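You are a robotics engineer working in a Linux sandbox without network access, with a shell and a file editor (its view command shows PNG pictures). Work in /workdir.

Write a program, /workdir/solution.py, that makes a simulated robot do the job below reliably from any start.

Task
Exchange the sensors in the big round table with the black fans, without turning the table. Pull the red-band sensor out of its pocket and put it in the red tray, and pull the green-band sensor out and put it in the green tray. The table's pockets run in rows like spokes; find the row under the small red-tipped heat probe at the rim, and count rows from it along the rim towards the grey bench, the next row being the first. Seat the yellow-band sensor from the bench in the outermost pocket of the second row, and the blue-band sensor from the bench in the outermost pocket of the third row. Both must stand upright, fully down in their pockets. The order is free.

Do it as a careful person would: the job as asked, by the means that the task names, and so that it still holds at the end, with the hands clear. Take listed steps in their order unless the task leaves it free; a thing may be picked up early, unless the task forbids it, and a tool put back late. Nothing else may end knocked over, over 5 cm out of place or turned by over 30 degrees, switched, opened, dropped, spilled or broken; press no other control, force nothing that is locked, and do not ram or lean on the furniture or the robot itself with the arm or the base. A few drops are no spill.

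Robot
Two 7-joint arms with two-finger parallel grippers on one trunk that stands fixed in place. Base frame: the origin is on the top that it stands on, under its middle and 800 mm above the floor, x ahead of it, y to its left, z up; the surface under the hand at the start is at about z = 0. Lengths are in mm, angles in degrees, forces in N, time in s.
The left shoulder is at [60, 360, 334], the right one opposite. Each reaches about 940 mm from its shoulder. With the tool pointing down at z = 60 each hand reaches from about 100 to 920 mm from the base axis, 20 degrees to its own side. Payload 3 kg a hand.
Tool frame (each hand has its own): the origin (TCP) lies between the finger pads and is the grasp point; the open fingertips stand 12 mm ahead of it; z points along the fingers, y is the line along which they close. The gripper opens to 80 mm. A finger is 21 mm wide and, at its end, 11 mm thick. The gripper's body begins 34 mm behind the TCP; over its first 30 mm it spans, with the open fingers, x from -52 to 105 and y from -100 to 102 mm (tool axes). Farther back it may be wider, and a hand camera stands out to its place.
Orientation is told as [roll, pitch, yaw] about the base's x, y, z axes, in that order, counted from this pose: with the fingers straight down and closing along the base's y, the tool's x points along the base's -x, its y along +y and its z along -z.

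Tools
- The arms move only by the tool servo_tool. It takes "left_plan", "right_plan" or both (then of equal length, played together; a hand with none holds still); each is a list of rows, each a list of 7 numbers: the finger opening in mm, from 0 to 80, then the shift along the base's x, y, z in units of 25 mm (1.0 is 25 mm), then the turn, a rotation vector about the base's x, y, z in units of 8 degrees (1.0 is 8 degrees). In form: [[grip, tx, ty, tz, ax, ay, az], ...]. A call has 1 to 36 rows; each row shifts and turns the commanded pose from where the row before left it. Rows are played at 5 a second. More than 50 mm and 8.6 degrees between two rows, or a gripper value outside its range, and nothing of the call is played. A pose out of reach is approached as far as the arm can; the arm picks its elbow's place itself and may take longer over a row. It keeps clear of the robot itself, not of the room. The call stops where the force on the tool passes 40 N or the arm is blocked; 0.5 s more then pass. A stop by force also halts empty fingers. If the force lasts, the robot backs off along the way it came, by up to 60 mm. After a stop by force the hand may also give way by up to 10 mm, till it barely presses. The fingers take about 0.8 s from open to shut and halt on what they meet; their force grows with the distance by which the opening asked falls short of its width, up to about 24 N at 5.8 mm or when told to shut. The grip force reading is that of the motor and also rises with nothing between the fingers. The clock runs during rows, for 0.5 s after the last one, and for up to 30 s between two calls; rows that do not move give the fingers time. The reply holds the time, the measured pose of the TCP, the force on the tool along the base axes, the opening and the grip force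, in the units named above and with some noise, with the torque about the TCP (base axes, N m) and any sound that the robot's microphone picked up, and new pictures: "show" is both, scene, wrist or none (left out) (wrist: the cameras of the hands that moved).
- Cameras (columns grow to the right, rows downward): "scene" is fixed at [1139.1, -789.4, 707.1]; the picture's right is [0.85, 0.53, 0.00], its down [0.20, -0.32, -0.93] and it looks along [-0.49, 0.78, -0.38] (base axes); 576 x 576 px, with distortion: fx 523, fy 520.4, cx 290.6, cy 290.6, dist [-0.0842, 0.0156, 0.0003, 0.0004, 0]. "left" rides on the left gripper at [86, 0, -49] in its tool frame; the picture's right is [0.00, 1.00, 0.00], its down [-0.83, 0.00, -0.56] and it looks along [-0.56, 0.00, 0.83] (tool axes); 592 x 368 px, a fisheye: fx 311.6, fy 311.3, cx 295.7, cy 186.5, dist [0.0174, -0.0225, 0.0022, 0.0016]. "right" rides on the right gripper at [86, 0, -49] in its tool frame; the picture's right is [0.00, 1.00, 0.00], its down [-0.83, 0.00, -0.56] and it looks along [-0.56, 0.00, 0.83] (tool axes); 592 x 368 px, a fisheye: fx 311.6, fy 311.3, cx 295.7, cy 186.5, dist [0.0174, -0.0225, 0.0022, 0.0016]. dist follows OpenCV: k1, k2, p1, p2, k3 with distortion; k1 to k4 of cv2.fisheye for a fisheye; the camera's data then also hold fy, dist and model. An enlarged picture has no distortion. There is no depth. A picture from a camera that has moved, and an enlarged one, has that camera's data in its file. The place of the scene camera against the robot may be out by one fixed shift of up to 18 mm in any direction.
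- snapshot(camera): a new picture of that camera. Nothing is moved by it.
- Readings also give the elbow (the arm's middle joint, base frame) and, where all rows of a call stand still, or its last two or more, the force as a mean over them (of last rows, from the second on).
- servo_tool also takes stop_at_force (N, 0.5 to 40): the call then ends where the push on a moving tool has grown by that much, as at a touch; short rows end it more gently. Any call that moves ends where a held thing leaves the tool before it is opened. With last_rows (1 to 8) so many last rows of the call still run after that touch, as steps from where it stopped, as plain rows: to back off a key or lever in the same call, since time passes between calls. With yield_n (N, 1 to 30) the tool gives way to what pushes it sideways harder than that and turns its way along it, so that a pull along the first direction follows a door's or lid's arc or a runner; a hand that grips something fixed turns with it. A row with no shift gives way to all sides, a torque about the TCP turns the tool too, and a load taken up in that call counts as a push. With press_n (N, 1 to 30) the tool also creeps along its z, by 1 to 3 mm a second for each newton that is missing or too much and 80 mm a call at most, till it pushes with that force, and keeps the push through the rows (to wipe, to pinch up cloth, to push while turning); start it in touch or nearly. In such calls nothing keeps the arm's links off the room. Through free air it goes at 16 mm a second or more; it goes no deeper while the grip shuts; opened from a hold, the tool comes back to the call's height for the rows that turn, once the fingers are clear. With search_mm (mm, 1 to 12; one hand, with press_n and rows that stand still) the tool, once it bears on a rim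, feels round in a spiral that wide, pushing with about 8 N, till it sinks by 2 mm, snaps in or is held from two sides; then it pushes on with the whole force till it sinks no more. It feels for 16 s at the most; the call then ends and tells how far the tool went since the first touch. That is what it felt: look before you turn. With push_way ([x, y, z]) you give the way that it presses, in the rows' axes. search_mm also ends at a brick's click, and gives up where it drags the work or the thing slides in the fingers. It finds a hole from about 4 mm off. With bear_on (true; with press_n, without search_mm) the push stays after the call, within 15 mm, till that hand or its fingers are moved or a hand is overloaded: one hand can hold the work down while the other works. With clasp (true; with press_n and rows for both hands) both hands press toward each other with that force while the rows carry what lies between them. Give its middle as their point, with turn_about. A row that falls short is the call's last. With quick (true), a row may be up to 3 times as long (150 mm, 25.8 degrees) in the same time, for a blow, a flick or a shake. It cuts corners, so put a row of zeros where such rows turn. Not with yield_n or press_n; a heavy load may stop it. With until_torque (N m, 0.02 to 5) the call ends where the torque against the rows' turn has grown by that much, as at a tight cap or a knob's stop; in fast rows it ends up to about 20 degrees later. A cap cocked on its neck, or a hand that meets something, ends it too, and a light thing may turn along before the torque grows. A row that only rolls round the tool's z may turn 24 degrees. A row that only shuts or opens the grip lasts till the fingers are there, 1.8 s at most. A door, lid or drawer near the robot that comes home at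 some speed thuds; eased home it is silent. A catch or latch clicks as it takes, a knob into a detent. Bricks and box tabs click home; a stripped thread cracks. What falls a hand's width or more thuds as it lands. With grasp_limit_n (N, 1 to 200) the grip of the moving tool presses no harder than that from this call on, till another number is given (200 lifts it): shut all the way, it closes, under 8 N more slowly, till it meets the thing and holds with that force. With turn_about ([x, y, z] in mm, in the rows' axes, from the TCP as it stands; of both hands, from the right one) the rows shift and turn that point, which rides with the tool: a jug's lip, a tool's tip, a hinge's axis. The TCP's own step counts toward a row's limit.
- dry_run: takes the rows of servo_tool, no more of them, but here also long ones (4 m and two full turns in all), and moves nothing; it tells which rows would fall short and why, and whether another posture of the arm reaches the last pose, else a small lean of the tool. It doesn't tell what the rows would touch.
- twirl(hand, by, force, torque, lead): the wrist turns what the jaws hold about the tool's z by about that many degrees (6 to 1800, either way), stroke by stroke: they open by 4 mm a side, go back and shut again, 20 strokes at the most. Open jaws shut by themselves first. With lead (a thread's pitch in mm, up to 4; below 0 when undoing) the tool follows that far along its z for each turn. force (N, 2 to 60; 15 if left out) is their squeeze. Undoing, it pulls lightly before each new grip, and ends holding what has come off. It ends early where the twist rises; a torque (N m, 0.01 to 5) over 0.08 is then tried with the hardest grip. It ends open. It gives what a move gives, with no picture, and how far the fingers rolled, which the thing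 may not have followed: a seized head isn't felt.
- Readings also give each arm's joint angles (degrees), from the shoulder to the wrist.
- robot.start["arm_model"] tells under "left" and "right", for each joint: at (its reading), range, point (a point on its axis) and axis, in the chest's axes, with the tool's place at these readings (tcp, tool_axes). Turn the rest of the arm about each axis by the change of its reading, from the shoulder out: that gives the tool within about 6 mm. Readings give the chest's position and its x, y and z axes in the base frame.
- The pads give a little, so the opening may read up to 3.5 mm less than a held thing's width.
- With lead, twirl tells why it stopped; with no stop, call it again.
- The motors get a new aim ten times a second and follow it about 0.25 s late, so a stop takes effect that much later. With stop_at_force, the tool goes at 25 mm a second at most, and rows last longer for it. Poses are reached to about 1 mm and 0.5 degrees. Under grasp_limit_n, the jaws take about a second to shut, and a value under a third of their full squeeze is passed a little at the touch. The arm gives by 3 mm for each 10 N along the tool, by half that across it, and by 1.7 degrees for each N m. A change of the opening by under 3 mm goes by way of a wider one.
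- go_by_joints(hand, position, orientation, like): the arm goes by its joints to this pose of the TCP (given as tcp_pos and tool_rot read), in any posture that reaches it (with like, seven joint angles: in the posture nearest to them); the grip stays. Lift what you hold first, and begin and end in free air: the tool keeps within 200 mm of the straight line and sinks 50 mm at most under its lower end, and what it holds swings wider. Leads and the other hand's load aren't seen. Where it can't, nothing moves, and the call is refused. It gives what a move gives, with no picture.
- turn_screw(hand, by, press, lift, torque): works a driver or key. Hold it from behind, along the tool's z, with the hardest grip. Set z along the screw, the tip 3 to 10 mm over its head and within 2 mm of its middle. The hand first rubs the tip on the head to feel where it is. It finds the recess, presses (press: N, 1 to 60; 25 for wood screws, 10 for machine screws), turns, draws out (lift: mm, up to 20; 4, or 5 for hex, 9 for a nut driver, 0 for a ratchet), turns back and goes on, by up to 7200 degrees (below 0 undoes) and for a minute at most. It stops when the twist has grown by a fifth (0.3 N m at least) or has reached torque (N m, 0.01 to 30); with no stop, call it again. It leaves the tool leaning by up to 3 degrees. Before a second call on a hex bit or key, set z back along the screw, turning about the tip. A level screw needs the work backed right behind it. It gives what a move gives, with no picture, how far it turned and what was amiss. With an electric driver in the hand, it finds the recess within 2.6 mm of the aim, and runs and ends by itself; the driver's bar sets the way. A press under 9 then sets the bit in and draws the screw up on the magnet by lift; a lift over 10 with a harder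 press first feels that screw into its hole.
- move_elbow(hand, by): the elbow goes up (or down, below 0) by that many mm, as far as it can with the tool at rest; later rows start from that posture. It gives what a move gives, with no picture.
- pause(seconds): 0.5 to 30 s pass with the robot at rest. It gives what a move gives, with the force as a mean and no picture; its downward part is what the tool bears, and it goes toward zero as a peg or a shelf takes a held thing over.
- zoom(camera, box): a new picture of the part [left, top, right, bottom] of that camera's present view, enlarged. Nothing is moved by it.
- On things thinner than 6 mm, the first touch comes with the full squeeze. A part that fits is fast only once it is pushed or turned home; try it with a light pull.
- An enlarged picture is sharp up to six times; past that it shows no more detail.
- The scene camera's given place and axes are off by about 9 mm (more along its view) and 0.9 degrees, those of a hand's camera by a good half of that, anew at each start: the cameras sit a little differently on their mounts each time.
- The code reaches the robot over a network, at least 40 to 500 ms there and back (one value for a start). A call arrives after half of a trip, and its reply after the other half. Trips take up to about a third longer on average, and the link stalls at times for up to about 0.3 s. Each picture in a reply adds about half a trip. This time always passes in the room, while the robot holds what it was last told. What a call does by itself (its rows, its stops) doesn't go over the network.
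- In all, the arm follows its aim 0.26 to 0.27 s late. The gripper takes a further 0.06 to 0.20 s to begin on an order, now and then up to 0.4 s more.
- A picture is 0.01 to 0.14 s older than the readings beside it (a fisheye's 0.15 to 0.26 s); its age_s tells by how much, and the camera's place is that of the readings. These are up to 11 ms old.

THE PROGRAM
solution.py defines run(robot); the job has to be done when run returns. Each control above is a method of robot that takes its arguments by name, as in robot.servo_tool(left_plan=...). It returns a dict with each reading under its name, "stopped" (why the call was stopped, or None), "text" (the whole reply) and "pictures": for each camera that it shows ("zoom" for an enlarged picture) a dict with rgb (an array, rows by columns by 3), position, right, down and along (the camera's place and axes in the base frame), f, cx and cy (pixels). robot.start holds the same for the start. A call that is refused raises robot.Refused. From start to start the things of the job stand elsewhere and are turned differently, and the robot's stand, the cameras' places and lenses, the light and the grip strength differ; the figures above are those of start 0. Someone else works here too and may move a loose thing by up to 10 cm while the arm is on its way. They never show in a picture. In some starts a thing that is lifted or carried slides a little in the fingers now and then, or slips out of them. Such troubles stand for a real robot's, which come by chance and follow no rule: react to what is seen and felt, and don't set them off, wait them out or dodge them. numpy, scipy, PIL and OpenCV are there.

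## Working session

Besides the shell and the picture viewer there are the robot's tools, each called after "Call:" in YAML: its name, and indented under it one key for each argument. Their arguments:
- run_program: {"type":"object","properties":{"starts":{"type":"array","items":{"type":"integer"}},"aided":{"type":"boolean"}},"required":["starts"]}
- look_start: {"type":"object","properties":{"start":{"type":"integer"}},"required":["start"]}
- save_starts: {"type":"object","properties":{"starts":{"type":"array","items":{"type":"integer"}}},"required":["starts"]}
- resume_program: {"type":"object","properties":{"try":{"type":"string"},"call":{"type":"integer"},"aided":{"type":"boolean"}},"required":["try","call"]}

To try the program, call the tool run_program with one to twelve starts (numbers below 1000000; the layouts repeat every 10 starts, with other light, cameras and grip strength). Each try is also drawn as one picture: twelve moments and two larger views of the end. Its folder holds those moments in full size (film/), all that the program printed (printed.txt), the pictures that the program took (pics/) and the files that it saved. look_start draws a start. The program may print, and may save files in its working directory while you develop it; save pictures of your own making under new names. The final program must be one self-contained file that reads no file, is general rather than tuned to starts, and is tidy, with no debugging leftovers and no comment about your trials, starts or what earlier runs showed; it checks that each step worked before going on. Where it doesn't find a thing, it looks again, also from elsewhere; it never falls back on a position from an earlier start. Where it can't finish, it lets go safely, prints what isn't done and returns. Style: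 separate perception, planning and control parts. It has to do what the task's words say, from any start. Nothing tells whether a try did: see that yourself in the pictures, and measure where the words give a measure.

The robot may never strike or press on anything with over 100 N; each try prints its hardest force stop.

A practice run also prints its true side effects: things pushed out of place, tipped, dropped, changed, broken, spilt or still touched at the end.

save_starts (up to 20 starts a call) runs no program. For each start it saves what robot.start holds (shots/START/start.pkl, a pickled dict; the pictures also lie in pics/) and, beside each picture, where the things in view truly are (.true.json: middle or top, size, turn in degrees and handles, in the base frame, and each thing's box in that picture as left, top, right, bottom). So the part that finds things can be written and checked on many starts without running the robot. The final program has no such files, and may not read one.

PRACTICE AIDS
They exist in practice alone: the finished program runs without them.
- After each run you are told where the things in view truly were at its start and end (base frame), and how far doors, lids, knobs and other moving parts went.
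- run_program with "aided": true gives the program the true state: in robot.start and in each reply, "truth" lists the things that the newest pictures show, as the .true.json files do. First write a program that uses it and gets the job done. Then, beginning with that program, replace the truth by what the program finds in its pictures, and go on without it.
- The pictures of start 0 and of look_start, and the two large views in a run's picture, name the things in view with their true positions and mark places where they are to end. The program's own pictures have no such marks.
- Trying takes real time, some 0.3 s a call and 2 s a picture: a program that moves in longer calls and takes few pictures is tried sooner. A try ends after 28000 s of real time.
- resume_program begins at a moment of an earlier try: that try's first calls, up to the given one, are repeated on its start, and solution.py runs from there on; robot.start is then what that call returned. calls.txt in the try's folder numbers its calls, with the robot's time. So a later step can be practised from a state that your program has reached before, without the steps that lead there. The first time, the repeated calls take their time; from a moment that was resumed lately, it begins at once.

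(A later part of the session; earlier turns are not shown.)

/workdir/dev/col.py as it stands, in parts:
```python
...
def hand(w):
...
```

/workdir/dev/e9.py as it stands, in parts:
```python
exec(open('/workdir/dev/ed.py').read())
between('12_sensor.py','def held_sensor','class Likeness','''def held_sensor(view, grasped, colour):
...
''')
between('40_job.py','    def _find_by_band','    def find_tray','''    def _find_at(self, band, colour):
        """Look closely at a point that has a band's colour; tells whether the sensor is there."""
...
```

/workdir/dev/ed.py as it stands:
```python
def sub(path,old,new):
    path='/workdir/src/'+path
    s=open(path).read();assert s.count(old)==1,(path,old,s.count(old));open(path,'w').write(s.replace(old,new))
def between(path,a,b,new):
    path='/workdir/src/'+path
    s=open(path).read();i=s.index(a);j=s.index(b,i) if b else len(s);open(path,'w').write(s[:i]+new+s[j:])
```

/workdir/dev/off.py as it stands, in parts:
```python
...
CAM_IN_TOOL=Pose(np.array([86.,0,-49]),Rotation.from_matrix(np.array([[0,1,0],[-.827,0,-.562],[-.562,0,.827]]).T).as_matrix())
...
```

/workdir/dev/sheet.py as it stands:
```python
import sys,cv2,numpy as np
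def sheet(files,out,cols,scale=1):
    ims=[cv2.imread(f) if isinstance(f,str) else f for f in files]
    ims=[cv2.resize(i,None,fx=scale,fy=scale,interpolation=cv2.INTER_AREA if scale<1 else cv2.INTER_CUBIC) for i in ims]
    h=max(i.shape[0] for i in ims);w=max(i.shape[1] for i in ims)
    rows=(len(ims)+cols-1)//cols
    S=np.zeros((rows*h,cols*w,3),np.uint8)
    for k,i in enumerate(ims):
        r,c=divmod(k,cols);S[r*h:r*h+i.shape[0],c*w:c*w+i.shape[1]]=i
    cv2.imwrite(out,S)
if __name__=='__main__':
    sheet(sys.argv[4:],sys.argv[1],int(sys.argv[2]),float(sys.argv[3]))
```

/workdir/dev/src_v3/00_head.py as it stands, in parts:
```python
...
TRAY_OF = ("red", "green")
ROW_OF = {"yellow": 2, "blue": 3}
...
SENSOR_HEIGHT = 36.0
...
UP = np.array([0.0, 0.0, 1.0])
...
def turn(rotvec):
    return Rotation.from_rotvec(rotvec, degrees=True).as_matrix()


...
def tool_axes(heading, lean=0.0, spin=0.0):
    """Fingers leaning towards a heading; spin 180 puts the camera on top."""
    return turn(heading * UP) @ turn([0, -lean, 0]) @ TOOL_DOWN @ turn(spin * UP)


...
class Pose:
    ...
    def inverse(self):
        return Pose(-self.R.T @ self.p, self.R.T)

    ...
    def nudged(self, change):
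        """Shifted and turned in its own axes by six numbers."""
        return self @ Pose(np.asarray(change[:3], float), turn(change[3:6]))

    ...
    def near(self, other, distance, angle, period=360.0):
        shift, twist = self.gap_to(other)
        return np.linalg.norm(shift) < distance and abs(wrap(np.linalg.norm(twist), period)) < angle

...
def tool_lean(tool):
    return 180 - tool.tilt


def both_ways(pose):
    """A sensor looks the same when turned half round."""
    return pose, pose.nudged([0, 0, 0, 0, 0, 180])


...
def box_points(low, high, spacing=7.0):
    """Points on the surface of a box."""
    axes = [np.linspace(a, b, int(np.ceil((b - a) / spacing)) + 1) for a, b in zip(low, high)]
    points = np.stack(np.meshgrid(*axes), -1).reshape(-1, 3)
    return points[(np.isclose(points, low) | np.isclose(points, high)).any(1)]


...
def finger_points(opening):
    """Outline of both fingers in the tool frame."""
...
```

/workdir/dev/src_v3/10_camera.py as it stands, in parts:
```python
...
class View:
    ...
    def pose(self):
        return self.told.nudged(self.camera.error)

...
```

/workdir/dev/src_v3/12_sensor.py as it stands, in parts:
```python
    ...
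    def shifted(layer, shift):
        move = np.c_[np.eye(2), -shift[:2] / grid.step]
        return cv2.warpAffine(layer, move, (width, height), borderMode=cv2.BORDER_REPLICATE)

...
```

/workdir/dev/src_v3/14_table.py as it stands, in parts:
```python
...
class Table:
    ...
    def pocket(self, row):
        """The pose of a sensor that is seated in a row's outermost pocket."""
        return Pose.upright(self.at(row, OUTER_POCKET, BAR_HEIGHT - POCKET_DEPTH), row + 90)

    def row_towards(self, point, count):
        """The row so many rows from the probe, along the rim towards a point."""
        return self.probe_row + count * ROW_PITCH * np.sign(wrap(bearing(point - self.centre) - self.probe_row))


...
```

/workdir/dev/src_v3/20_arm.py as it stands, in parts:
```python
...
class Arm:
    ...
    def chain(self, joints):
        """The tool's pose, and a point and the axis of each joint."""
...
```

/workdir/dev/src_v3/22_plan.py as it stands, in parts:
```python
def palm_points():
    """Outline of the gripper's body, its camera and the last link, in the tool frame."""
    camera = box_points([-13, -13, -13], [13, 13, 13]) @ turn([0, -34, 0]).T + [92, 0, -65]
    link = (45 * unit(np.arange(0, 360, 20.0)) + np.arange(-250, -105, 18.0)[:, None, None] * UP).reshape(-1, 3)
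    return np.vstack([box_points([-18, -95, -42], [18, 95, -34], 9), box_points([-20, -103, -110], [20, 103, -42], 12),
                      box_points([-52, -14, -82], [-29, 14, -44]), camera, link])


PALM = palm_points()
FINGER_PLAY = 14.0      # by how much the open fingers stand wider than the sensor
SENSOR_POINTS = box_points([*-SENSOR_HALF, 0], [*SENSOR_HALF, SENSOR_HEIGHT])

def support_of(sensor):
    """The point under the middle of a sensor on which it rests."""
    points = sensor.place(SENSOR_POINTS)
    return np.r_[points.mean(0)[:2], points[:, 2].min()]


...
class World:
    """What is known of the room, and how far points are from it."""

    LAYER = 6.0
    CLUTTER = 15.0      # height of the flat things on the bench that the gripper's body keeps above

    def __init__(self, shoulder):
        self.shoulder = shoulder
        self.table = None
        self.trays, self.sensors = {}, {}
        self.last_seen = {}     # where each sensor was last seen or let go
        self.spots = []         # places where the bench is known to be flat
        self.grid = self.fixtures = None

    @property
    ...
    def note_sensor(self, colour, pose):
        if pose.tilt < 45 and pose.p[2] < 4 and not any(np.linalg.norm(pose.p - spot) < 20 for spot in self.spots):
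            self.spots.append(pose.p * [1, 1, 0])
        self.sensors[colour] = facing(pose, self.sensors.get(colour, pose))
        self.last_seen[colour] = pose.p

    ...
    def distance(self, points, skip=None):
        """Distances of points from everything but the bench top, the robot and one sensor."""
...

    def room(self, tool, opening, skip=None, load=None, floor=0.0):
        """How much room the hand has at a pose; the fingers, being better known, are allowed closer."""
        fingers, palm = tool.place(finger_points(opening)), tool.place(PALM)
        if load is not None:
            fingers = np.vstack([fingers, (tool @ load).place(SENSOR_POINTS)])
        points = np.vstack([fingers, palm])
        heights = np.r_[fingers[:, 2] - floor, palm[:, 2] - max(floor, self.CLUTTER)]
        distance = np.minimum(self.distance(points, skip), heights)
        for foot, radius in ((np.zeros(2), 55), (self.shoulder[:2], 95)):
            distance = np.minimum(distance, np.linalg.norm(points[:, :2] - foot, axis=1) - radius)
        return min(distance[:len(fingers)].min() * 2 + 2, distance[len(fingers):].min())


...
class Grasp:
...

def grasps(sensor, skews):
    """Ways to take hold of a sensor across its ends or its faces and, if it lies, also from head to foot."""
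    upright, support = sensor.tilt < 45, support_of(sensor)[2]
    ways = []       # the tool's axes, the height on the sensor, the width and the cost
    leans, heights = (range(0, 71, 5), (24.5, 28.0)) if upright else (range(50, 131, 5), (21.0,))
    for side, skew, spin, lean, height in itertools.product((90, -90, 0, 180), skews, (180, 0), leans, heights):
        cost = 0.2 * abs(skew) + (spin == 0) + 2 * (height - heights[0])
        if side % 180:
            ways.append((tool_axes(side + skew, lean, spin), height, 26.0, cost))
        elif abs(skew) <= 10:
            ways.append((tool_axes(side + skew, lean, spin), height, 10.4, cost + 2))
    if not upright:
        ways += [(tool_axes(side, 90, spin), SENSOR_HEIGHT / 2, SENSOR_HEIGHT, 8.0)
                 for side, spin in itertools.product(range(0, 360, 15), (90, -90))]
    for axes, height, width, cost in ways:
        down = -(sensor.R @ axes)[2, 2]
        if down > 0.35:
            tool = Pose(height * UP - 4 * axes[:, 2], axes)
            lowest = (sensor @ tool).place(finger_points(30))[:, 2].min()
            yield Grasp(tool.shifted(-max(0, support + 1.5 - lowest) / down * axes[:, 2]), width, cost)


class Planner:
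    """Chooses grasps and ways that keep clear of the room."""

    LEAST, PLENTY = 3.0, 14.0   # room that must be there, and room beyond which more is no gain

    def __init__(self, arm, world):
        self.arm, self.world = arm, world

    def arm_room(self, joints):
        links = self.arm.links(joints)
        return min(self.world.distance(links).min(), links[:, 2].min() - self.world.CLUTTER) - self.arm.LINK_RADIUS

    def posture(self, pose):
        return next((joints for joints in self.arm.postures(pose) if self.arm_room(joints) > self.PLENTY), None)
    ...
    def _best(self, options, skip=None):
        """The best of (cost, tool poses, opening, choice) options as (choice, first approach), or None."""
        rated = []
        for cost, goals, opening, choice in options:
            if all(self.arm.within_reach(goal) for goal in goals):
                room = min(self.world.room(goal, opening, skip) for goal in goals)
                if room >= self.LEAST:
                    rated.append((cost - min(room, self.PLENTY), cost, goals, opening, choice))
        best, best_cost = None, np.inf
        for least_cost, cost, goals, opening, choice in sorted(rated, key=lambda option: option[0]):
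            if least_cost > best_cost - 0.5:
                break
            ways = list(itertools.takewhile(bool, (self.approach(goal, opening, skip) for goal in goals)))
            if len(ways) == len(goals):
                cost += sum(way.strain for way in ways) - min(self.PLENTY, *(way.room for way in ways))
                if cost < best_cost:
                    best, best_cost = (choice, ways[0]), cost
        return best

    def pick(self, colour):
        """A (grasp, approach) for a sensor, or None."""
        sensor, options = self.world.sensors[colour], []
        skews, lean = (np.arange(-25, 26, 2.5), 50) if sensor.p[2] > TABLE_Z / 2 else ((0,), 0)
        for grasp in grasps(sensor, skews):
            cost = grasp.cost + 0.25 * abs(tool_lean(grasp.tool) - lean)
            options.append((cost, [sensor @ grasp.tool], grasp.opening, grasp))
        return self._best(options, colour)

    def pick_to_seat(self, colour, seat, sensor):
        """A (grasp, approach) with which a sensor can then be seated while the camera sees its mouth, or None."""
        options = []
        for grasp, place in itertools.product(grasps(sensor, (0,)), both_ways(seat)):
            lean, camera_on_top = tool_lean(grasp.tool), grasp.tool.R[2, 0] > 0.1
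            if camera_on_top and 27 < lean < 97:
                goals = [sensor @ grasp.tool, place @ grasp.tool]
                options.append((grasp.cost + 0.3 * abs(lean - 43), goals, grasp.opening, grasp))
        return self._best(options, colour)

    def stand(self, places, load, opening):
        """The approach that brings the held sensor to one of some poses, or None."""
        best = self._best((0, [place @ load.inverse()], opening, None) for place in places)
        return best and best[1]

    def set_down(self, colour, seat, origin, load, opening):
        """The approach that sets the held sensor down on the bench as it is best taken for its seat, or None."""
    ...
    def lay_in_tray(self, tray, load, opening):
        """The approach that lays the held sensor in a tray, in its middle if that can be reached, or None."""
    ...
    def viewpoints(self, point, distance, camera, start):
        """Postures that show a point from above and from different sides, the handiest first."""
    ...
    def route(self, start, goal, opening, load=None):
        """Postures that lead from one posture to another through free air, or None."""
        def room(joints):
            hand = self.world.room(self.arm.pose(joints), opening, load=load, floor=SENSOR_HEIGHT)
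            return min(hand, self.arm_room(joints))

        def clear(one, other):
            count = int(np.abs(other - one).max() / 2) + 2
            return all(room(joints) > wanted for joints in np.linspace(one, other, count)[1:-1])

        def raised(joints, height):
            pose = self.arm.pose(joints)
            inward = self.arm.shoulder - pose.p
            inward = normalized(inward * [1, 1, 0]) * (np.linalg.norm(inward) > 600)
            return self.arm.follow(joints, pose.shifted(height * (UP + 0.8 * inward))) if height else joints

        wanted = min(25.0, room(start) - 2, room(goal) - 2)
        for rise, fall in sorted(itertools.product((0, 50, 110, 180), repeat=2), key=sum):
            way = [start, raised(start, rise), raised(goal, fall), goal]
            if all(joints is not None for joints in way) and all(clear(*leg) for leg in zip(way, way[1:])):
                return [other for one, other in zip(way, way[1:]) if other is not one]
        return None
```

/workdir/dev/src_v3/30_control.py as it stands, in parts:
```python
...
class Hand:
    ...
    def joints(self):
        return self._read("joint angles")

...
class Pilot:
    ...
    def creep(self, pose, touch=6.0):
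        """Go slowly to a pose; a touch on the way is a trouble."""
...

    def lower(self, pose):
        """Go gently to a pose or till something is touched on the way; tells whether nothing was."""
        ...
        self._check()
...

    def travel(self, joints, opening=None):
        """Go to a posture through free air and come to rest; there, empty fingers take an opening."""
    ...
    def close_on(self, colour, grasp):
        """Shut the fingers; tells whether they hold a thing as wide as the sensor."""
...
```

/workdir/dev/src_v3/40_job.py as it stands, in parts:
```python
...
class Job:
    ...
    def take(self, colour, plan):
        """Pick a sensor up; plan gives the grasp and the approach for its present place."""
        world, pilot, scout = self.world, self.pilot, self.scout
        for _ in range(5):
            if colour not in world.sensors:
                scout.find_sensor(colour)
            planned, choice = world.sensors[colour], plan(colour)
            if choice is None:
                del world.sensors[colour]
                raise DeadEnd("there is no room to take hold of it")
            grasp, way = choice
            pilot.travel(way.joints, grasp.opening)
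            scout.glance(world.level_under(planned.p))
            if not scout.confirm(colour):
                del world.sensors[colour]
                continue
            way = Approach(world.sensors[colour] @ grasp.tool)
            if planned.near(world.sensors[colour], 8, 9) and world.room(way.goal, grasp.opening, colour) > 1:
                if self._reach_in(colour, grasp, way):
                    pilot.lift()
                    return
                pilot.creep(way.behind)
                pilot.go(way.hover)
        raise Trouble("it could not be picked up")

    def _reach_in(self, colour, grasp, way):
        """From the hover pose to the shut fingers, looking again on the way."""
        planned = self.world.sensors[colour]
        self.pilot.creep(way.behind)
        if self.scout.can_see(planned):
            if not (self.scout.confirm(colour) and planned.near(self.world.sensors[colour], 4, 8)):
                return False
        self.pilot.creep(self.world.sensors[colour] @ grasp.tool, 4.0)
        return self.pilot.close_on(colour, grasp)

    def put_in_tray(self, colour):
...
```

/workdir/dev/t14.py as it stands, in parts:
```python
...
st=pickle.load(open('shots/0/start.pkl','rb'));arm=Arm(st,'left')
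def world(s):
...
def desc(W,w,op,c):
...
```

```bash
cd /workdir; cat > dev/e10.py <<'EOF'
exec(open('/workdir/dev/ed.py').read())
sub('22_plan.py','''    return np.vstack([box_points([-18, -95, -42], [18, 95, -34], 9), box_points([-20, -103, -110], [20, 103, -42], 12),
                      box_points([-52, -14, -82], [-29, 14, -44]), camera, link])
''','''    return np.vstack([box_points([-28, -101, -110], [28, 101, -34], 11), box_points([-52, -14, -82], [-29, 14, -44]),
                      camera, link])
''')
sub('22_plan.py','''PALM = palm_points()
''','''PALM = palm_points()
PAD = box_points([-8.5, 0, -6], [8.5, 0, 11], 1.0)
''')
between('22_plan.py','def grasps(sensor, skews):','class Planner:','''def grasps(sensor, skews):
    """Ways to take hold of a sensor across its ends or its faces and, if it lies, also from head to foot."""
    upright, support = sensor.tilt < 45, support_of(sensor)[2]
    ways = []       # the tool's axes, the height on the sensor, the width and the cost
    leans, heights = (range(0, 71, 5), (24.5, 28.0)) if upright else (range(50, 131, 5), (17.0, 19.0, 21.0))
    for side, skew, spin, lean, height in itertools.product((90, -90, 0, 180), skews, (180, 0), leans, heights):
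        cost = 0.2 * abs(skew) + (spin == 0) + (2 if upright else 0.5) * (height - heights[0])
        if side % 180:
            ways.append((tool_axes(side + skew, lean, spin), height, 26.0, cost))
        elif abs(skew) <= 10:
            ways.append((tool_axes(side + skew, lean, spin), height, 10.4, cost + 2))
    if not upright:
        ways += [(tool_axes(side, 90, spin), SENSOR_HEIGHT / 2, SENSOR_HEIGHT, 6.0)
                 for side, spin in itertools.product(range(0, 360, 15), (90, -90))]
    for axes, height, width, cost in ways:
        down = -(sensor.R @ axes)[2, 2]
        if down > 0.35:
            tool = Pose(height * UP - 4 * axes[:, 2], axes)
            lowest = (sensor @ tool).place(finger_points(30))[:, 2].min()
            tool = tool.shifted(-max(0, support + 1.2 - lowest) / down * axes[:, 2])
            if not upright:
                # Only the part of the pads that gets down to a lying sensor's middle holds it.
                holding = tool.place(PAD)[(sensor @ tool).place(PAD)[:, 2] < sensor.p[2] + 1]
                tool = tool.shifted((height - holding[:, 2].mean()) * UP)
                cost += 20 * max(0, 1 - len(holding) / 70)
            yield Grasp(tool, width, cost)


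''')
sub('22_plan.py','''            cost = grasp.cost + 0.25 * abs(tool_lean(grasp.tool) - lean)
''','''            cost = grasp.cost + 0.25 * abs(tool_lean(sensor @ grasp.tool) - lean)
''')
sub('22_plan.py','''        options = []
        for grasp, place in itertools.product(grasps(sensor, (0,)), both_ways(seat)):
''','''        options, best_lean = [], 43 if sensor.tilt < 45 else 80
        for grasp, place in itertools.product(grasps(sensor, (0,)), both_ways(seat)):
''')
sub('22_plan.py','0.3 * abs(lean - 43)','0.3 * abs(lean - best_lean)')
EOF
python3 dev/e10.py
cat > dev/t47.py <<'EOF'
import sys;A=sys.argv[1:];sys.argv=sys.argv[:1]
exec(open('dev/t14.py').read())
print(PAD.shape,PALM.shape)
s=Pose(np.array([400,300,5.5]),turn([0,90,0]))
s=Pose(np.array([400,300,5.5]),turn([0,90,0])@turn(90*UP))if abs(support_of(s)[2])>1 else s
print(support_of(s))
for g in grasps(s,(0,)):
    t=s@g.tool
    if g.width==26 and g.tool.R[2,0]>0.1 and g.cost%.5>=0: print(round(tool_lean(g.tool)),round(tool_lean(t)),g.tool.p,t.p[2].round(1),round(g.cost,1),g.tool.place(finger_points(30))[:,2].min().round(1))
EOF
OMP_NUM_THREADS=1 python3 dev/t47.py | head -60
```

```text
(324, 3) (970, 3)
[418. 300.  -0.]
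50 40 [-0.   11.32 18.1 ] 16.8 14.9 2.7
50 40 [-0.   11.32 20.1 ] 16.8 15.9 4.7
50 40 [-0.   11.32 22.1 ] 16.8 16.9 6.7
55 35 [-0.   11.27 17.24] 16.8 14.3 2.2
55 35 [-0.   11.27 19.24] 16.8 15.3 4.2
55 35 [-0.   11.27 21.24] 16.8 16.3 6.2
60 30 [-0.   11.09 16.57] 16.6 13.7 1.9
60 30 [-0.   11.09 18.57] 16.6 14.7 3.9
60 30 [-0.   11.09 20.57] 16.6 15.7 5.9
65 25 [-0.   10.8  15.98] 16.3 12.9 1.8
65 25 [-0.   10.8  17.98] 16.3 13.9 3.8
65 25 [-0.   10.8  19.98] 16.3 14.9 5.8
70 20 [-0.   10.4  15.99] 15.9 10.9 2.5
70 20 [-0.   10.4  17.99] 15.9 11.9 4.5
70 20 [-0.   10.4  19.99] 15.9 12.9 6.5
75 15 [-0.    9.88 16.5 ] 15.4 8.0 3.7
75 15 [-0.    9.88 18.5 ] 15.4 9.0 5.7
75 15 [-0.    9.88 20.5 ] 15.4 10.0 7.7
80 10 [-0.    9.25 17.33] 14.8 3.7 5.4
80 10 [-0.    9.25 19.33] 14.8 4.7 7.4
80 10 [-0.    9.25 21.33] 14.8 5.7 9.4
85 5 [-0.    8.53 17.12] 14.0 0.0 6.1
85 5 [-0.    8.53 19.12] 14.0 1.0 8.1
85 5 [-0.    8.53 21.12] 14.0 2.0 10.1
90 0 [-0.   7.7 17. ] 13.2 0.0 6.0
90 0 [-0.   7.7 19. ] 13.2 1.0 8.0
90 0 [-0.   7.7 21. ] 13.2 2.0 10.0
95 5 [-0.    8.53 16.88] 14.0 0.0 3.0
95 5 [-0.    8.53 18.88] 14.0 1.0 5.0
95 5 [-0.    8.53 20.88] 14.0 2.0 7.0
100 10 [-0.    9.25 16.67] 14.8 3.7 -0.1
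100 10 [-0.    9.25 18.67] 14.8 4.7 1.9
100 10 [-0.    9.25 20.67] 14.8 5.7 3.9
105 15 [-0.    9.88 17.5 ] 15.4 8.0 -1.9
105 15 [-0.    9.88 19.5 ] 15.4 9.0 0.1
105 15 [-0.    9.88 21.5 ] 15.4 10.0 2.1
110 20 [-0.   10.4  18.01] 15.9 10.9 -4.0
110 20 [-0.   10.4  20.01] 15.9 11.9 -2.0
110 20 [-0.   10.4  22.01] 15.9 12.9 0.0
115 25 [-0.   10.8  18.02] 16.3 12.9 -6.3
115 25 [-0.   10.8  20.02] 16.3 13.9 -4.3
115 25 [-0.   10.8  22.02] 16.3 14.9 -2.3
120 30 [-0.   11.09 17.43] 16.6 13.7 -9.1
120 30 [-0.   11.09 19.43] 16.6 14.7 -7.1
120 30 [-0.   11.09 21.43] 16.6 15.7 -5.1
125 35 [-0.   11.27 16.76] 16.8 14.3 -11.8
125 35 [-0.   11.27 18.76] 16.8 15.3 -9.8
125 35 [-0.   11.27 20.76] 16.8 16.3 -7.8
130 40 [-0.   11.32 15.9 ] 16.8 14.9 -14.4
130 40 [-0.   11.32 17.9 ] 16.8 15.9 -12.4
130 40 [-0.   11.32 19.9 ] 16.8 16.9 -10.4
```

```bash
cd /workdir; cat > dev/e11.py <<'EOF'
exec(open('/workdir/dev/ed.py').read())
sub('22_plan.py','(17.0, 19.0, 21.0)','(17.0, 21.0, 23.0)')
sub('22_plan.py','''        wanted = min(25.0, room(start) - 2, room(goal) - 2)
        for rise, fall in sorted(itertools.product((0, 50, 110, 180), repeat=2), key=sum):
            way = [start, raised(start, rise), raised(goal, fall), goal]
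            if all(joints is not None for joints in way) and all(clear(*leg) for leg in zip(way, way[1:])):
''','''        wanted = min(25.0, room(start) - 2, room(goal) - 2)
        aloft = [np.r_[self.ALOFT, joints[len(self.ALOFT):]] for joints in (start, goal)]
        heights = sorted(itertools.product((0, 50, 110, 180), repeat=2), key=sum)
        for detour, (rise, fall) in itertools.product(([], aloft), heights):
            way = [start, raised(start, rise), *detour, raised(goal, fall), goal]
            if all(joints is not None for joints in way) and all(clear(*leg) for leg in zip(way, way[1:])):
''')
sub('22_plan.py','''beyond which more is no gain
''','''beyond which more is no gain
    ALOFT = (0.0, 0.0, 0.0, 95.0)  # shoulder and elbow angles at which the wrist is free to turn
''')
EOF
python3 dev/e11.py
cat > dev/t48.py <<'EOF'
# Monte Carlo: a sensor lies somewhere on the bench
exec(open('dev/t14.py').read().split("if __name__")[0])
from multiprocessing import Pool
def one(k):
    rng=np.random.default_rng(k);s=k%10;W=world(s);P=Planner(arm,W)
    for c in ROW_OF:W.note_sensor(c,W.sensors[c])
    d=W.table.centre-[1293.5,676.5,120]
    c=['yellow','blue','red','green'][(k//10)%4];old=W.sensors.pop(c)
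    for _ in range(100):
        new=Pose(np.mean(W.spots,0)+rng.uniform(-150,130,3)*[1,1,0]+[0,0,5.5],turn(rng.uniform(0,360)*UP)@turn([0,90,0]))
        if abs(support_of(new)[2])>1:new=new.nudged([0,0,0,0,0,90])
        pts=new.place(SENSOR_POINTS)
        if W.distance(pts).min()>3 and pts[:,0].max()<650+d[0] and all(np.linalg.norm(t.p-new.p)>55 for t in W.trays.values()):break
    W.sensors[c]=new;out=[];t=time.time()
    q=next(P.viewpoints(new.p,260,CAM_IN_TOOL,np.array(st['left_joint angles'])))
    def go(w,op,load=None):
        nonlocal q
        r=P.route(q,w.joints,op,load);q=w.joints;return 'NOROUTE' if r is None else len(r)
    if c in TRAY_OF:
        r=P.pick(c)
        if not r: return k,c,new.p.round(),'NOPICK'
        g,w=r;a=go(w,g.opening);del W.sensors[c];w2=P.lay_in_tray(W.trays[c],g.tool.inverse(),g.width+13)
        return k,c,new.p.round(),g.width,round(g.tool.p[2]),desc(W,w,0,0),a,'|',*((desc(W,w2,0,0),go(w2,g.width,g.tool.inverse())) if w2 else ['NOTRAY']),round(time.time()-t)
    for x in TRAY_OF: del W.sensors[x]
    seats={x:W.table.pocket(W.table.row_towards(np.zeros(3),n)) for x,n in ROW_OF.items()}
    if k%3==0:
        o=[x for x in ROW_OF if x!=c][0];W.sensors[o]=seats[o]
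    r=P.pick_to_seat(c,seats[c],new)
    if r:
        g,w=r;a=go(w,g.opening);del W.sensors[c];w2=P.stand(both_ways(seats[c]),g.tool.inverse(),g.width+13)
        return k,c,new.p.round(),g.width,round(g.tool.p[2]),desc(W,w,0,0),a,'|',desc(W,w2,0,0),go(w2,g.width,g.tool.inverse()),round(time.time()-t)
    r=P.pick(c)
    if not r: return k,c,new.p.round(),'NOPICK'
    o=W.sensors.pop(c);w=P.set_down(c,seats[c],o,r[0].tool.inverse(),r[0].width+13)
    return k,c,new.p.round(),'turn' if w else 'NOTURN',r[0].width,desc(W,r[1],0,0),w and desc(W,w,0,0),round(time.time()-t)
if __name__=='__main__':
    for r in Pool(2).imap_unordered(one,range(int(sys.argv[1]),int(sys.argv[2]))): print(*r,flush=True)
EOF
export OMP_NUM_THREADS=1; python3 - <<'EOF'
import sys;sys.argv=sys.argv[:1]
exec(open('dev/t14.py').read())
print(arm.chain(np.array([0,0,0,95,0,60,0.]))[1])
EOF
timeout 550 python3 dev/t48.py 0 26
```

```text
[[ 59.9  360.1  334.1 ]
 [ 59.9  360.1  334.1 ]
 [ 59.97 360.1  650.15]
 [142.44 360.06 650.09]
 [532.11 360.09 698.74]
 [532.11 360.09 698.74]
 [657.14 360.05 638.99]]
0 yellow [406. 137.   6.] 26.0 21 h-174 l5 U room4 [34, 11, -3, 147, 8, 26, -151] 1 | h38 l85 F room6 [10, 48, 1, 88, -119, 59, -37] 1 2
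1 yellow [587. 409.   6.] 26.0 21 h162 l5 U room4 [-41, 32, 37, 121, -32, 42, -180] 1 | h38 l85 F room6 [10, 48, 1, 88, -119, 59, -37] 2 2
2 yellow [423. 177.   6.] 26.0 21 h-160 l5 U room4 [29, 10, -4, 149, 10, 25, -145] 1 | h38 l85 F room6 [14, 50, 1, 85, -115, 61, -40] 1 3
3 yellow [325. 437.   6.] 26.0 21 h30 l10 U room4 [19, -1, -8, 171, 109, -7, -69] 1 | h38 l80 F room5 [5, 46, 0, 90, -120, 51, -39] 1 4
4 yellow [542. 207.   6.] 26.0 21 h-117 l5 U room4 [17, 19, -3, 134, 12, 28, -113] 1 | h38 l85 F room6 [10, 48, 1, 88, -119, 59, -37] 1 1
5 yellow [506. 377.   6.] 26.0 21 h-77 l5 U room4 [3, 12, -8, 148, 19, 21, -99] 1 | h38 l85 F room6 [18, 52, 1, 81, -111, 64, -43] 1 1
6 yellow [553. 191.   6.] 26.0 21 h-45 l5 U room4 [22, 17, -3, 140, 10, 18, -36] 1 | h38 l85 F room6 [18, 52, 1, 81, -111, 64, -43] 1 1
7 yellow [363. 493.   6.] 26.0 21 h-99 l5 U room4 [-9, 1, -18, 164, 14, 19, -138] 1 | h38 l85 F room6 [6, 47, 0, 90, -124, 57, -35] 1 2
8 yellow [492. 497.   6.] 26.0 21 h-90 l0 U room4 [-15, 13, 0, 146, 0, 21, 89] 1 | h38 l90 F room8 [12, 43, 1, 101, -124, 69, -30] 3 2
9 yellow [499. 200.   6.] 26.0 21 h0 l0 U room4 [70, 23, -44, 140, 35, 28, 97] 1 | h38 l90 F room8 [15, 52, 1, 85, -119, 66, -37] 3 2
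11 blue [480. 282.   6.] 26.0 21 h-170 l5 U room4 [10, 13, -1, 143, 4, 28, -164] 1 | h28 l85 F room6 [1, 37, 0, 106, -143, 54, -21] 1 3
10 blue [495. 120.   6.] turn 36.0 h-36 l0 U room4 [27, 18, 0, 137, 0, 25, -9] h-96 l0 U room4 [27, 4, 0, 160, 0, 16, -69] 7
13 blue [544. 610.   6.] 26.0 21 h-86 l5 U room4 [-29, 25, -1, 124, 9, 33, -124] 1 | h28 l85 F room6 [25, 44, -32, 103, -141, 42, -4] 1 2
12 blue [325. 238.   6.] 26.0 22 h-115 l15 U room4 [26, -5, -8, 170, 41, 22, -137] 1 | h28 l75 F room5 [4, 35, 0, 104, -130, 43, -31] 1 3
14 blue [551. 255.   6.] 26.0 21 h0 l0 U room4 [14, 18, 0, 137, 0, 25, 92] 1 | h28 l90 F room8 [2, 39, 0, 107, -145, 61, -19] 3 1
15 blue [474. 379.   6.] 26.0 21 h-164 l5 U room4 [-3, 12, -1, 145, 3, 27, -170] 1 | h28 l85 F room6 [11, 39, 1, 104, -132, 58, -27] 2 1
17 blue [424. 287.   6.] 26.0 21 h-47 l10 U room4 [24, 2, -7, 165, 52, 7, -82] 1 | h28 l80 F room5 [-4, 36, 0, 104, -145, 45, -22] 1 2
16 blue [577. 101.   6.] 26.0 21 h127 l5 U room4 [-5, 38, 35, 111, -33, 47, -183] 1 | h28 l85 F room6 [11, 39, 1, 104, -132, 58, -27] 2 1
18 blue [533. 255.   6.] 26.0 21 h117 l0 U room4 [15, 17, 0, 140, 0, 24, 100] 1 | h28 l90 F room8 [33, 39, -31, 116, -138, 56, -4] 3 2
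19 blue [373. 379.   6.] 26.0 21 h-158 l5 U room4 [4, 0, -9, 164, 4, 21, -167] 1 | h28 l85 F room6 [6, 38, 1, 106, -137, 56, -24] 1 2
21 red [506. 194.   6.] 26.0 17 h0 l0 U room4 [19, 14, 0, 144, 0, 22, -38] 1 | h0 l0 U room13 [36, 7, 0, 155, 0, 18, 16] 1 1
20 red [306. 191.   6.] 26.0 17 h-172 l10 F room4 [49, -5, -15, 170, 14, 23, 29] 1 | h0 l0 U room13 [30, 24, 0, 124, 0, 32, -52] 1 4
23 red [496. 550.   6.] 26.0 17 h0 l0 U room4 [-24, 17, 0, 139, 0, 24, -163] 1 | h0 l0 U room13 [21, 7, 0, 154, 0, 19, -25] 1 2
22 red [384. 250.   6.] 26.0 17 h90 l0 U room4 [8, 2, 12, 164, -2, 14, -37] 1 | h0 l0 U room13 [26, 25, 0, 124, 0, 31, 53] 1 3
24 red [529. 261.   6.] 26.0 17 h0 l0 U room4 [11, 17, 0, 139, 0, 24, -138] 1 | h0 l0 U room13 [27, 20, 0, 133, 0, 27, -45] 1 2
25 red [326. 151.   6.] 26.0 17 h132 l5 F room4 [29, -1, 9, 166, -2, 20, -8] 1 | h0 l0 U room17 [29, 15, 0, 141, 0, 24, 21] 1 3
```

```bash
cd /workdir; cat > dev/e12.py <<'EOF'
exec(open('/workdir/dev/ed.py').read())
sub('22_plan.py','''    def room(self, tool, opening, skip=None, load=None, floor=0.0):
''','''    def doubt(self, tool):
        """How much a tool pose is like those from which a pick has failed."""
        return sum(8.0 * tool.near(failed, 12, 30, period) for failed in self.failures for period in (180, 360))

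    def room(self, tool, opening, skip=None, load=None, floor=-TIP_PLAY):
''')
sub('22_plan.py','''        self.grid = self.fixtures = None
''','''        self.failures = []      # tool poses from which a pick has failed
        self.grid = self.fixtures = None
''')
sub('22_plan.py','''that the gripper's body keeps above
''','''that the gripper's body keeps above
    TIP_PLAY = 4.0      # room that the fingers count as having when they are just down on the bench
''')
sub('22_plan.py','''                    rated.append((cost - min(room''','''                    cost += self.world.doubt(goals[0]) if skip else 0.0
                    rated.append((cost - min(room''')
sub('40_job.py','''            pilot.travel(way.joints, grasp.opening)
            scout.glance''','''            try:
                pilot.travel(way.joints, grasp.opening)
            except DeadEnd:
                world.failures.append(way.goal)
                continue
            scout.glance''')
sub('40_job.py','''        self.pilot.creep(self.world.sensors[colour] @ grasp.tool, 4.0)
        return self.pilot.close_on(colour, grasp)
''','''        goal = self.world.sensors[colour] @ grasp.tool
        self.pilot.lower(goal)
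        if self.hand.pose.near(goal, 2.5, 3) and self.pilot.close_on(colour, grasp):
            return True
        self.world.failures.append(goal)
        return False
''')
EOF
python3 dev/e12.py; export OMP_NUM_THREADS=1; (python3 dev/t14.py 0 1 2 3 4 > /tmp/a.txt &  python3 dev/t14.py 5 6 7 8 9 > /tmp/b.txt; wait); cat /tmp/a.txt /tmp/b.txt
```

```text
0 red 26.0 24.5 h32 l55 F room9 [9, 55, -2, 65, -69, 33, -88] 1 | h0 l0 U room16 [29, 23, 0, 124, 0, 32, -53] 1 1.9
0 green 26.0 24.5 h20 l45 F room10 [-20, 33, 3, 102, -78, 3, -101] 1 | h113 l40 F room12 [69, 2, 0, 158, 1, 60, 1] 1 11.4
0 yellow 24.5 h-168 l30 F room10 [17, 9, -2, 147, 17, 53, 13] 1 | h38 l30 F room11 [3, 47, 1, 72, -31, 42, -119] 1 0.9
0 blue 24.5 h155 l40 F room13 [27, 24, 0, 124, 1, 72, 1] 1 | h28 l40 F room10 [-8, 35, 2, 97, -56, 18, -109] 1 0.8
1 red 26.0 24.5 h32 l55 F room9 [9, 55, -2, 65, -69, 33, -88] 1 | h0 l0 U room16 [36, 5, 0, 155, 0, 21, -164] 1 2.0
1 green 26.0 24.5 h20 l45 F room10 [-20, 33, 3, 102, -78, 3, -101] 1 | h162 l15 U room20 [76, 5, -6, 153, 23, 33, -148] 1 5.3
1 yellow 24.5 h-122 l40 F room13 [-10, 35, -2, 106, 30, 72, 28] 1 | h38 l40 F room10 [3, 44, 1, 79, -49, 35, -102] 3 1.0
1 blue 24.5 h108 l40 F room13 [24, 40, 1, 96, -30, 75, -31] 1 | h28 l40 F room10 [-8, 35, 2, 97, -56, 18, -109] 1 0.5
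2 red 26.0 24.5 h32 l55 F room9 [13, 58, -2, 60, -66, 37, -89] 1 | h0 l0 U room16 [26, 23, 0, 125, 0, 32, 38] 1 1.3
2 green 26.0 24.5 h20 l45 F room10 [-15, 31, 2, 103, -81, 6, -95] 1 | h0 l0 U room24 [48, 8, 0, 150, 0, 22, -146] 1 5.9
2 yellow NONE
2 blue 24.5 h165 l30 F room7 [27, 18, -1, 132, 7, 60, 6] 1 | h28 l30 F room11 [-2, 36, 2, 92, -31, 28, -128] 1 0.9
3 red 26.0 24.5 h32 l55 F room9 [5, 54, -2, 67, -71, 29, -88] 1 | h0 l0 U room16 [21, 5, 0, 154, 0, 21, 95] 1 1.8
3 green 26.0 24.5 h20 l45 F room10 [-24, 35, 3, 100, -69, 0, -114] 1 | h126 l30 F room16 [72, -2, -2, 161, 10, 51, 7] 1 11.7
3 yellow 24.5 h144 l40 F room13 [-19, 14, 4, 142, -37, 58, -21] 1 | h38 l40 F room10 [-1, 44, 1, 80, -49, 32, -105] 1 0.5
3 blue 24.5 h-175 l40 F room13 [-13, 40, 0, 96, -5, 84, -5] 3 | h28 l40 F room10 [-12, 36, 2, 96, -53, 16, -115] 2 0.9
4 red 26.0 24.5 h32 l55 F room9 [9, 55, -2, 65, -69, 33, -88] 1 | h0 l0 U room16 [27, 18, 0, 133, 0, 29, -46] 1 2.3
4 green 26.0 24.5 h20 l45 F room10 [-20, 33, 3, 102, -78, 3, -102] 1 | h128 l15 F room19 [27, 3, 2, 153, -10, 38, -14] 1 6.6
4 yellow 24.5 h-95 l40 F room13 [6, 31, -3, 115, 57, 52, 45] 1 | h38 l40 F room10 [3, 44, 1, 79, -49, 35, -102] 1 0.5
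4 blue 24.5 h-137 l40 F room13 [-1, 17, -3, 137, 28, 62, 18] 1 | h28 l40 F room10 [-8, 35, 2, 97, -56, 18, -109] 1 0.6
5 red 26.0 24.5 h26 l60 F room10 [34, 63, -35, 63, -41, 23, -91] 2 | h0 l0 U room28 [29, 13, 0, 142, 0, 25, 21] 1 1.7
5 green 26.0 24.5 h20 l45 F room10 [-10, 30, 2, 104, -82, 9, -90] 1 | h0 l0 U room16 [50, 15, 0, 138, 0, 27, 81] 1 5.9
5 yellow 24.5 h110 l40 F room13 [12, 13, 4, 144, -40, 56, -22] 1 | h38 l40 F room10 [11, 47, 1, 73, -48, 42, -98] 1 0.6
5 blue 24.5 h117 l30 F room10 [25, 17, 2, 134, -22, 56, -20] 1 | h28 l30 F room11 [2, 36, 2, 91, -33, 31, -123] 1 0.9
6 red 26.0 24.5 h26 l60 F room10 [34, 63, -35, 63, -41, 23, -91] 2 | h0 l0 U room21 [39, 21, 0, 128, 0, 31, -179] 1 2.4
6 green 26.0 24.5 h20 l45 F room10 [-10, 30, 2, 104, -82, 9, -90] 1 | h0 l0 U room16 [26, 5, 0, 154, 0, 21, -146] 1 6.2
6 yellow 24.5 h10 l30 F room14 [15, 13, -6, 143, -117, 10, -45] 1 | h38 l30 F room11 [11, 50, 1, 65, -31, 48, -113] 1 0.8
6 blue 24.5 h69 l40 F room13 [23, 26, 3, 124, -57, 51, -40] 1 | h28 l40 F room10 [1, 35, 2, 96, -57, 25, -101] 1 0.6
7 red 26.0 24.5 h32 l55 F room9 [5, 54, -2, 67, -71, 29, -88] 1 | h0 l0 U room16 [25, 20, 0, 130, 0, 30, -64] 1 1.5
7 green 26.0 24.5 h20 l45 F room10 [-24, 35, 3, 101, -70, 0, -113] 1 | h113 l40 F room12 [72, 2, -1, 157, 3, 60, 2] 1 11.2
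7 yellow 24.5 h-132 l40 F room13 [11, 9, -4, 151, 41, 54, 20] 1 | h38 l40 F room10 [-1, 44, 1, 80, -49, 32, -105] 1 0.4
7 blue 24.5 h-85 l40 F room13 [-49, 13, -3, 143, 31, 59, 18] 2 | h28 l40 F room10 [-12, 36, 2, 96, -53, 16, -115] 2 0.8
8 red 26.0 24.5 h32 l55 F room9 [8, 45, 0, 81, -80, 32, -76] 1 | h0 l0 U room24 [26, 12, 0, 143, 0, 25, 86] 1 3.5
8 green 26.0 24.5 h20 l40 F room10 [-25, 26, 7, 113, -67, 3, -114] 1 | h153 l30 F room14 [35, 4, -1, 152, 4, 54, 3] 1 11.2
8 yellow 24.5 h-173 l40 F room9 [-6, 38, 0, 100, 1, 82, 1] 1 | h38 l40 F room10 [2, 35, 2, 93, -57, 32, -95] 2 1.0
8 blue 24.5 h-127 l40 F room13 [-7, 34, -2, 109, 29, 72, 26] 3 | h28 l40 F room10 [-10, 27, 3, 108, -66, 16, -100] 3 1.0
9 red 10.4 28.0 h45 l50 F room8 [14, 59, 0, 55, -57, 52, -89] 1 | h0 l0 U room20 [16, 24, 0, 122, 0, 34, -13] 1 2.7
9 green 26.0 24.5 h20 l45 F room10 [-15, 31, 2, 103, -81, 6, -95] 1 | h167 l15 U room20 [37, 11, -2, 143, 9, 40, -165] 1 5.5
9 yellow NONE
9 blue 24.5 h-107 l40 F room13 [-2, 8, -5, 152, 50, 51, 23] 1 | h28 l40 F room10 [-3, 34, 2, 97, -57, 21, -105] 1 0.6
```

```bash
cd /workdir; grep -n STOP runs/019_start*/log.txt | cut -c1-230; sed -i 's/^exec(compile(.*$/exec(compile("".join(open(f).read() for f in sorted(glob.glob(__import__("os").environ.get("SRC","\/workdir\/src")+"\/*.py"))),"all","exec"))/' dev/off.py; export OMP_NUM_THREADS=1; SRC=/workdir/dev/src_v3 python3 dev/t14.py 2 9 0
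```

```text
runs/019_start61/log.txt:18:  #115 t182 STOP stopped in row 7 (left hand): the force on the tool changed by as much as w at [551.7 363.4  18.3] short [-1.1  1.2 -1.7] F [ 0.1 -0.1  0.2] w39.5
runs/019_start61/log.txt:26:  #126 t196 STOP stopped in row 7 (left hand): the force on the tool changed by as much as w at [551.3 363.8  18.1] short [-0.7  0.5 -1.5] F [0.3 1.  0.6] w39.5
runs/019_start61/log.txt:34:  #137 t210 STOP stopped in row 7 (left hand): the force on the tool changed by as much as w at [553.  366.3  18.2] short [-2.4 -1.7 -1.6] F [ 0.6 -1.   1. ] w39.5
runs/019_start61/log.txt:103:  #463 t605 STOP stopped (left hand): the held thing left the tool; the commanded pose is no at [566.1 305.2  88.3] short [-159.4 -183.3   15. ] F [-0.3 -1.5  0.6] w0.2
runs/019_start61/log.txt:104:  #464 t606 STOP None at [565.9 309.7  88.2] short [ 0.2 -4.5  0.1] F [ 0.1 -0.4  1.6] w0.2
runs/019_start70/log.txt:20:  #138 t205 STOP stopped in row 16 (left hand): the force on the tool changed by as much as  at [550.8  81.4  26.8] short [ 0.3  0.3 -1.5] F [0.2 0.4 0.5] w26.8
runs/019_start70/log.txt:38:  #199 t290 STOP stopped in row 7 (left hand): the force on the tool changed by as much as w at [198.6  73.7  23.3] short [ 1.2  2.8 -6.2] F [-0.7  0.   0.8] w39.5
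runs/019_start70/log.txt:46:  #208 t303 STOP stopped in row 6 (left hand): the force on the tool changed by as much as w at [197.5  73.4  22.2] short [ 2.   3.1 -5.1] F [-0.2  0.2  0.5] w39.5
runs/019_start70/log.txt:54:  #217 t315 STOP stopped in row 6 (left hand): the force on the tool changed by as much as w at [197.7  73.5  22.4] short [ 1.5  3.8 -5.3] F [ 0.6 -0.6  1.6] w39.5
runs/019_start70/log.txt:74:  #268 t391 STOP stopped in row 7 (left hand): the force on the tool changed by as much as w at [849.1 438.1 152.5] short [ 0.5  0.6 -3.1] F [-0.4 -0.6  0.6] w26.6
runs/019_start70/log.txt:102:  #357 t498 STOP stopped in row 4 (left hand): the force on the tool changed by as much as w at [350.5  28.5  31.5] short [ -2.9   2.5 -16.4] F [1.6 0.8 0.4] w39.9
runs/019_start70/log.txt:111:  #366 t509 STOP stopped in row 4 (left hand): the force on the tool changed by as much as w at [350.3  29.7  31.5] short [ -2.5   0.3 -16.4] F [0.4 0.3 1. ] w40.0
runs/019_start70/log.txt:120:  #375 t521 STOP stopped in row 4 (left hand): the force on the tool changed by as much as w at [349.4  29.5  31.4] short [ -1.6   0.4 -16.3] F [0.  0.6 0.4] w39.9
runs/019_start70/log.txt:134:  #394 t562 STOP stopped in row 7 (left hand): the force on the tool changed by as much as w at [197.1  73.8  22.4] short [ 2.7  3.2 -5.3] F [-1.   0.1 -0.3] w39.9
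runs/019_start70/log.txt:142:  #403 t574 STOP stopped in row 7 (left hand): the force on the tool changed by as much as w at [197.   74.9  20.1] short [ 2.6  1.6 -3. ] F [0.1 0.3 0.6] w39.9
runs/019_start70/log.txt:150:  #412 t586 STOP stopped in row 6 (left hand): the force on the tool changed by as much as w at [198.5  73.4  22.4] short [ 1.1  3.7 -5.3] F [-1.2 -0.6  1.2] w39.9
runs/019_start70/log.txt:158:  #421 t598 STOP stopped in row 7 (left hand): the force on the tool changed by as much as w at [198.  74.  21.] short [ 1.8  2.8 -3.9] F [-1.2 -0.2  1.3] w39.9
runs/019_start70/log.txt:166:  #430 t614 STOP stopped in row 4 (left hand): the force on the tool changed by as much as w at [351.1  30.5  31.1] short [ -3.    1.3 -16. ] F [0.  0.9 1.1] w39.9
runs/019_start70/log.txt:179:  #448 t635 STOP stopped in row 4 (left hand): the force on the tool changed by as much as w at [350.2  29.7  31.5] short [ -2.9   0.6 -16.4] F [-0.2 -1.1  0.6] w40.0
runs/019_start70/log.txt:188:  #457 t647 STOP stopped in row 4 (left hand): the force on the tool changed by as much as w at [350.9  29.4  31.2] short [ -2.8   1.2 -16.1] F [ 0.3 -0.5  0.8] w39.8
runs/019_start70/log.txt:197:  #466 t659 STOP stopped in row 4 (left hand): the force on the tool changed by as much as w at [350.8  29.8  31.2] short [ -2.7   1.  -16.1] F [ 0.6 -0.4  0.7] w40.1
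runs/019_start70/log.txt:211:  #485 t699 STOP stopped in row 7 (left hand): the force on the tool changed by as much as w at [198.1  74.8  20.3] short [ 1.6  1.7 -3.2] F [ 0.  -0.6  0.5] w39.7
runs/019_start70/log.txt:219:  #494 t712 STOP stopped in row 7 (left hand): the force on the tool changed by as much as w at [199.   74.1  20.1] short [ 0.6  2.3 -3. ] F [ 0.4  0.4 -1. ] w39.7
runs/019_start70/log.txt:227:  #503 t725 STOP stopped in row 7 (left hand): the force on the tool changed by as much as w at [198.   76.3  18.3] short [ 1.4  0.7 -1.2] F [-0.5  0.   1.4] w39.7
runs/019_start70/log.txt:235:  #512 t737 STOP stopped in row 7 (left hand): the force on the tool changed by as much as w at [198.8  76.5  18.8] short [ 1.1  0.5 -1.7] F [ 0.5 -0.2  0.8] w39.7
runs/019_start70/log.txt:243:  #521 t753 STOP stopped in row 4 (left hand): the force on the tool changed by as much as w at [350.4  28.9  31.5] short [ -2.4   0.7 -16.4] F [ 0.2 -0.4  1.6] w39.8
runs/019_start70/log.txt:252:  #530 t765 STOP stopped in row 4 (left hand): the force on the tool changed by as much as w at [351.9  30.5  31.4] short [ -3.8   1.5 -16.3] F [0.4 0.4 0.3] w39.8
runs/019_start70/log.txt:261:  #539 t778 STOP stopped in row 4 (left hand): the force on the tool changed by as much as w at [350.5  29.8  31.4] short [ -3.    0.1 -16.3] F [-0.6  0.2  0.9] w39.8
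runs/019_start70/log.txt:270:  #548 t790 STOP stopped in row 4 (left hand): the force on the tool changed by as much as w at [351.2  29.9  31.5] short [ -3.6   0.4 -16.4] F [-0.2 -0.4  0.6] w39.8
runs/019_start72/log.txt:35:  #192 t326 STOP stopped in row 14 (left hand): the force on the tool changed by as much as  at [344.8  34.3  35.8] short [-0.2  0.  -3.3] F [-0.4 -0.5  0.6] w26.7
runs/019_start72/log.txt:55:  #250 t421 STOP stopped in row 8 (left hand): the force on the tool changed by as much as w at [850.8 389.  156.1] short [ 0.2  0.2 -1. ] F [-0.8  0.3  1.2] w26.8
runs/019_start72/log.txt:76:  #307 t516 STOP stopped in row 7 (left hand): the force on the tool changed by as much as w at [346.2 172.7  19.8] short [ 2.8  2.5 -2.5] F [0.  0.3 1.1] w24.6
runs/019_start72/log.txt:85:  #316 t531 STOP stopped in row 7 (left hand): the force on the tool changed by as much as w at [348.  174.9  19.8] short [ 0.5  0.6 -2.5] F [-0.2 -1.1  0.3] w24.6
runs/019_start72/log.txt:94:  #325 t546 STOP stopped in row 7 (left hand): the force on the tool changed by as much as w at [348.4 173.7  19.6] short [ 0.4  1.8 -2.3] F [ 0.5 -0.2  1.1] w24.6
runs/019_start72/log.txt:110:  #348 t596 STOP stopped in row 7 (left hand): the force on the tool changed by as much as w at [347.5 174.2  19.7] short [ 1.3  1.  -2.4] F [ 0.4 -1.   0.1] w24.2
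runs/019_start72/log.txt:119:  #357 t612 STOP stopped in row 7 (left hand): the force on the tool changed by as much as w at [349.1 174.1  19.5] short [-0.   0.7 -2.2] F [0.8 0.2 1.4] w24.2
runs/019_start72/log.txt:128:  #366 t627 STOP stopped in row 7 (left hand): the force on the tool changed by as much as w at [349.1 173.1  19.7] short [ 0.   2.1 -2.4] F [ 0.3  0.3 -0.5] w24.2
runs/019_start72/log.txt:137:  #375 t642 STOP stopped in row 7 (left hand): the force on the tool changed by as much as w at [348.4 173.8  19.7] short [ 0.6  1.4 -2.4] F [0.1 0.6 1. ] w24.2
runs/019_start72/log.txt:153:  #398 t683 STOP stopped in row 7 (left hand): the force on the tool changed by as much as w at [346.8 173.3  19.7] short [ 1.8  1.7 -2.4] F [0.3 0.9 1.7] w24.2
runs/019_start72/log.txt:162:  #408 t700 STOP stopped in row 7 (left hand): the force on the tool changed by as much as w at [346.7 175.   20. ] short [ 2.1  0.4 -2.7] F [-0.2 -0.1  0.3] w24.2
runs/019_start72/log.txt:171:  #418 t718 STOP stopped in row 7 (left hand): the force on the tool changed by as much as w at [346.1 174.   19.4] short [ 2.7  1.2 -2.1] F [0.  0.2 1.1] w24.2
runs/019_start72/log.txt:180:  #427 t733 STOP stopped in row 7 (left hand): the force on the tool changed by as much as w at [347.7 175.   19.4] short [ 1.1  0.3 -2.1] F [ 0.6 -0.7  0.5] w24.2
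runs/019_start73/log.txt:83:  #469 t581 STOP stopped in row 8 (left hand): the force on the tool changed by as much as w at [892.2 409.7 152.4] short [-0.2  0.6 -1.7] F [0.9 0.  0.9] w26.5
runs/019_start73/log.txt:114:  #681 t795 STOP stopped in row 8 (left hand): the force on the tool changed by as much as w at [848.9 488.1 152.2] short [ 0.6  0.3 -2.3] F [0.4 0.2 1. ] w26.7
2 red 26.0 24.5 h29 l50 F room9 [12, 57, -2, 60, -57, 34, -99] 1 | h0 l0 U room19 [26, 23, 0, 125, 0, 32, 38] 1 1.8
2 green 26.0 24.5 h20 l45 F room10 [-15, 31, 2, 103, -81, 6, -95] 1 | h0 l0 U room24 [48, 8, 0, 150, 0, 22, -146] 1 6.6
2 yellow NONE
2 blue 24.5 h165 l30 F room12 [27, 18, -1, 132, 7, 60, 6] 1 | h28 l30 F room11 [-2, 36, 2, 92, -31, 28, -128] 1 1.2
9 red 10.4 28.0 h45 l50 F room8 [14, 59, 0, 55, -57, 52, -89] 1 | h0 l0 U room20 [16, 24, 0, 122, 0, 34, -13] 1 3.4
9 green 26.0 24.5 h20 l45 F room10 [-15, 31, 2, 103, -81, 6, -95] 1 | h167 l15 U room20 [37, 11, -2, 143, 9, 40, -165] 1 7.1
9 yellow NONE
9 blue 24.5 h-107 l40 F room13 [-2, 8, -5, 152, 50, 51, 23] 1 | h28 l40 F room10 [-3, 34, 2, 97, -57, 21, -105] 1 0.8
0 red 26.0 24.5 h32 l50 F room9 [9, 56, -2, 63, -58, 33, -98] 1 | h0 l0 U room19 [29, 23, 0, 124, 0, 32, -52] 1 1.3
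0 green 26.0 24.5 h20 l45 F room10 [-20, 33, 3, 102, -78, 3, -101] 1 | h113 l40 F room12 [69, 2, 0, 158, 1, 60, 1] 1 8.2
0 yellow 24.5 h-168 l30 F room12 [17, 9, -2, 147, 17, 53, 13] 1 | h38 l30 F room11 [3, 47, 1, 72, -31, 42, -119] 1 0.5
0 blue 24.5 h155 l40 F room13 [27, 24, 0, 124, 1, 72, 1] 1 | h28 l40 F room10 [-8, 35, 2, 97, -56, 18, -109] 1 0.4
```

```bash
cd /workdir; export OMP_NUM_THREADS=1; timeout 560 python3 dev/t24.py 0 80 > /tmp/new.txt; wc -l /tmp/new.txt; grep -E "NO|turn" /tmp/new.txt
```

```text
80 /tmp/new.txt
(12, 'blue', array([450., 152.,   0.]), 'ok', 'turn', 9)
(37, 'green', array([ 81., 234.,   0.]), 'NOTRAY')
(52, 'blue', array([329., 135.,   0.]), 'ok', 'turn', 10)
```

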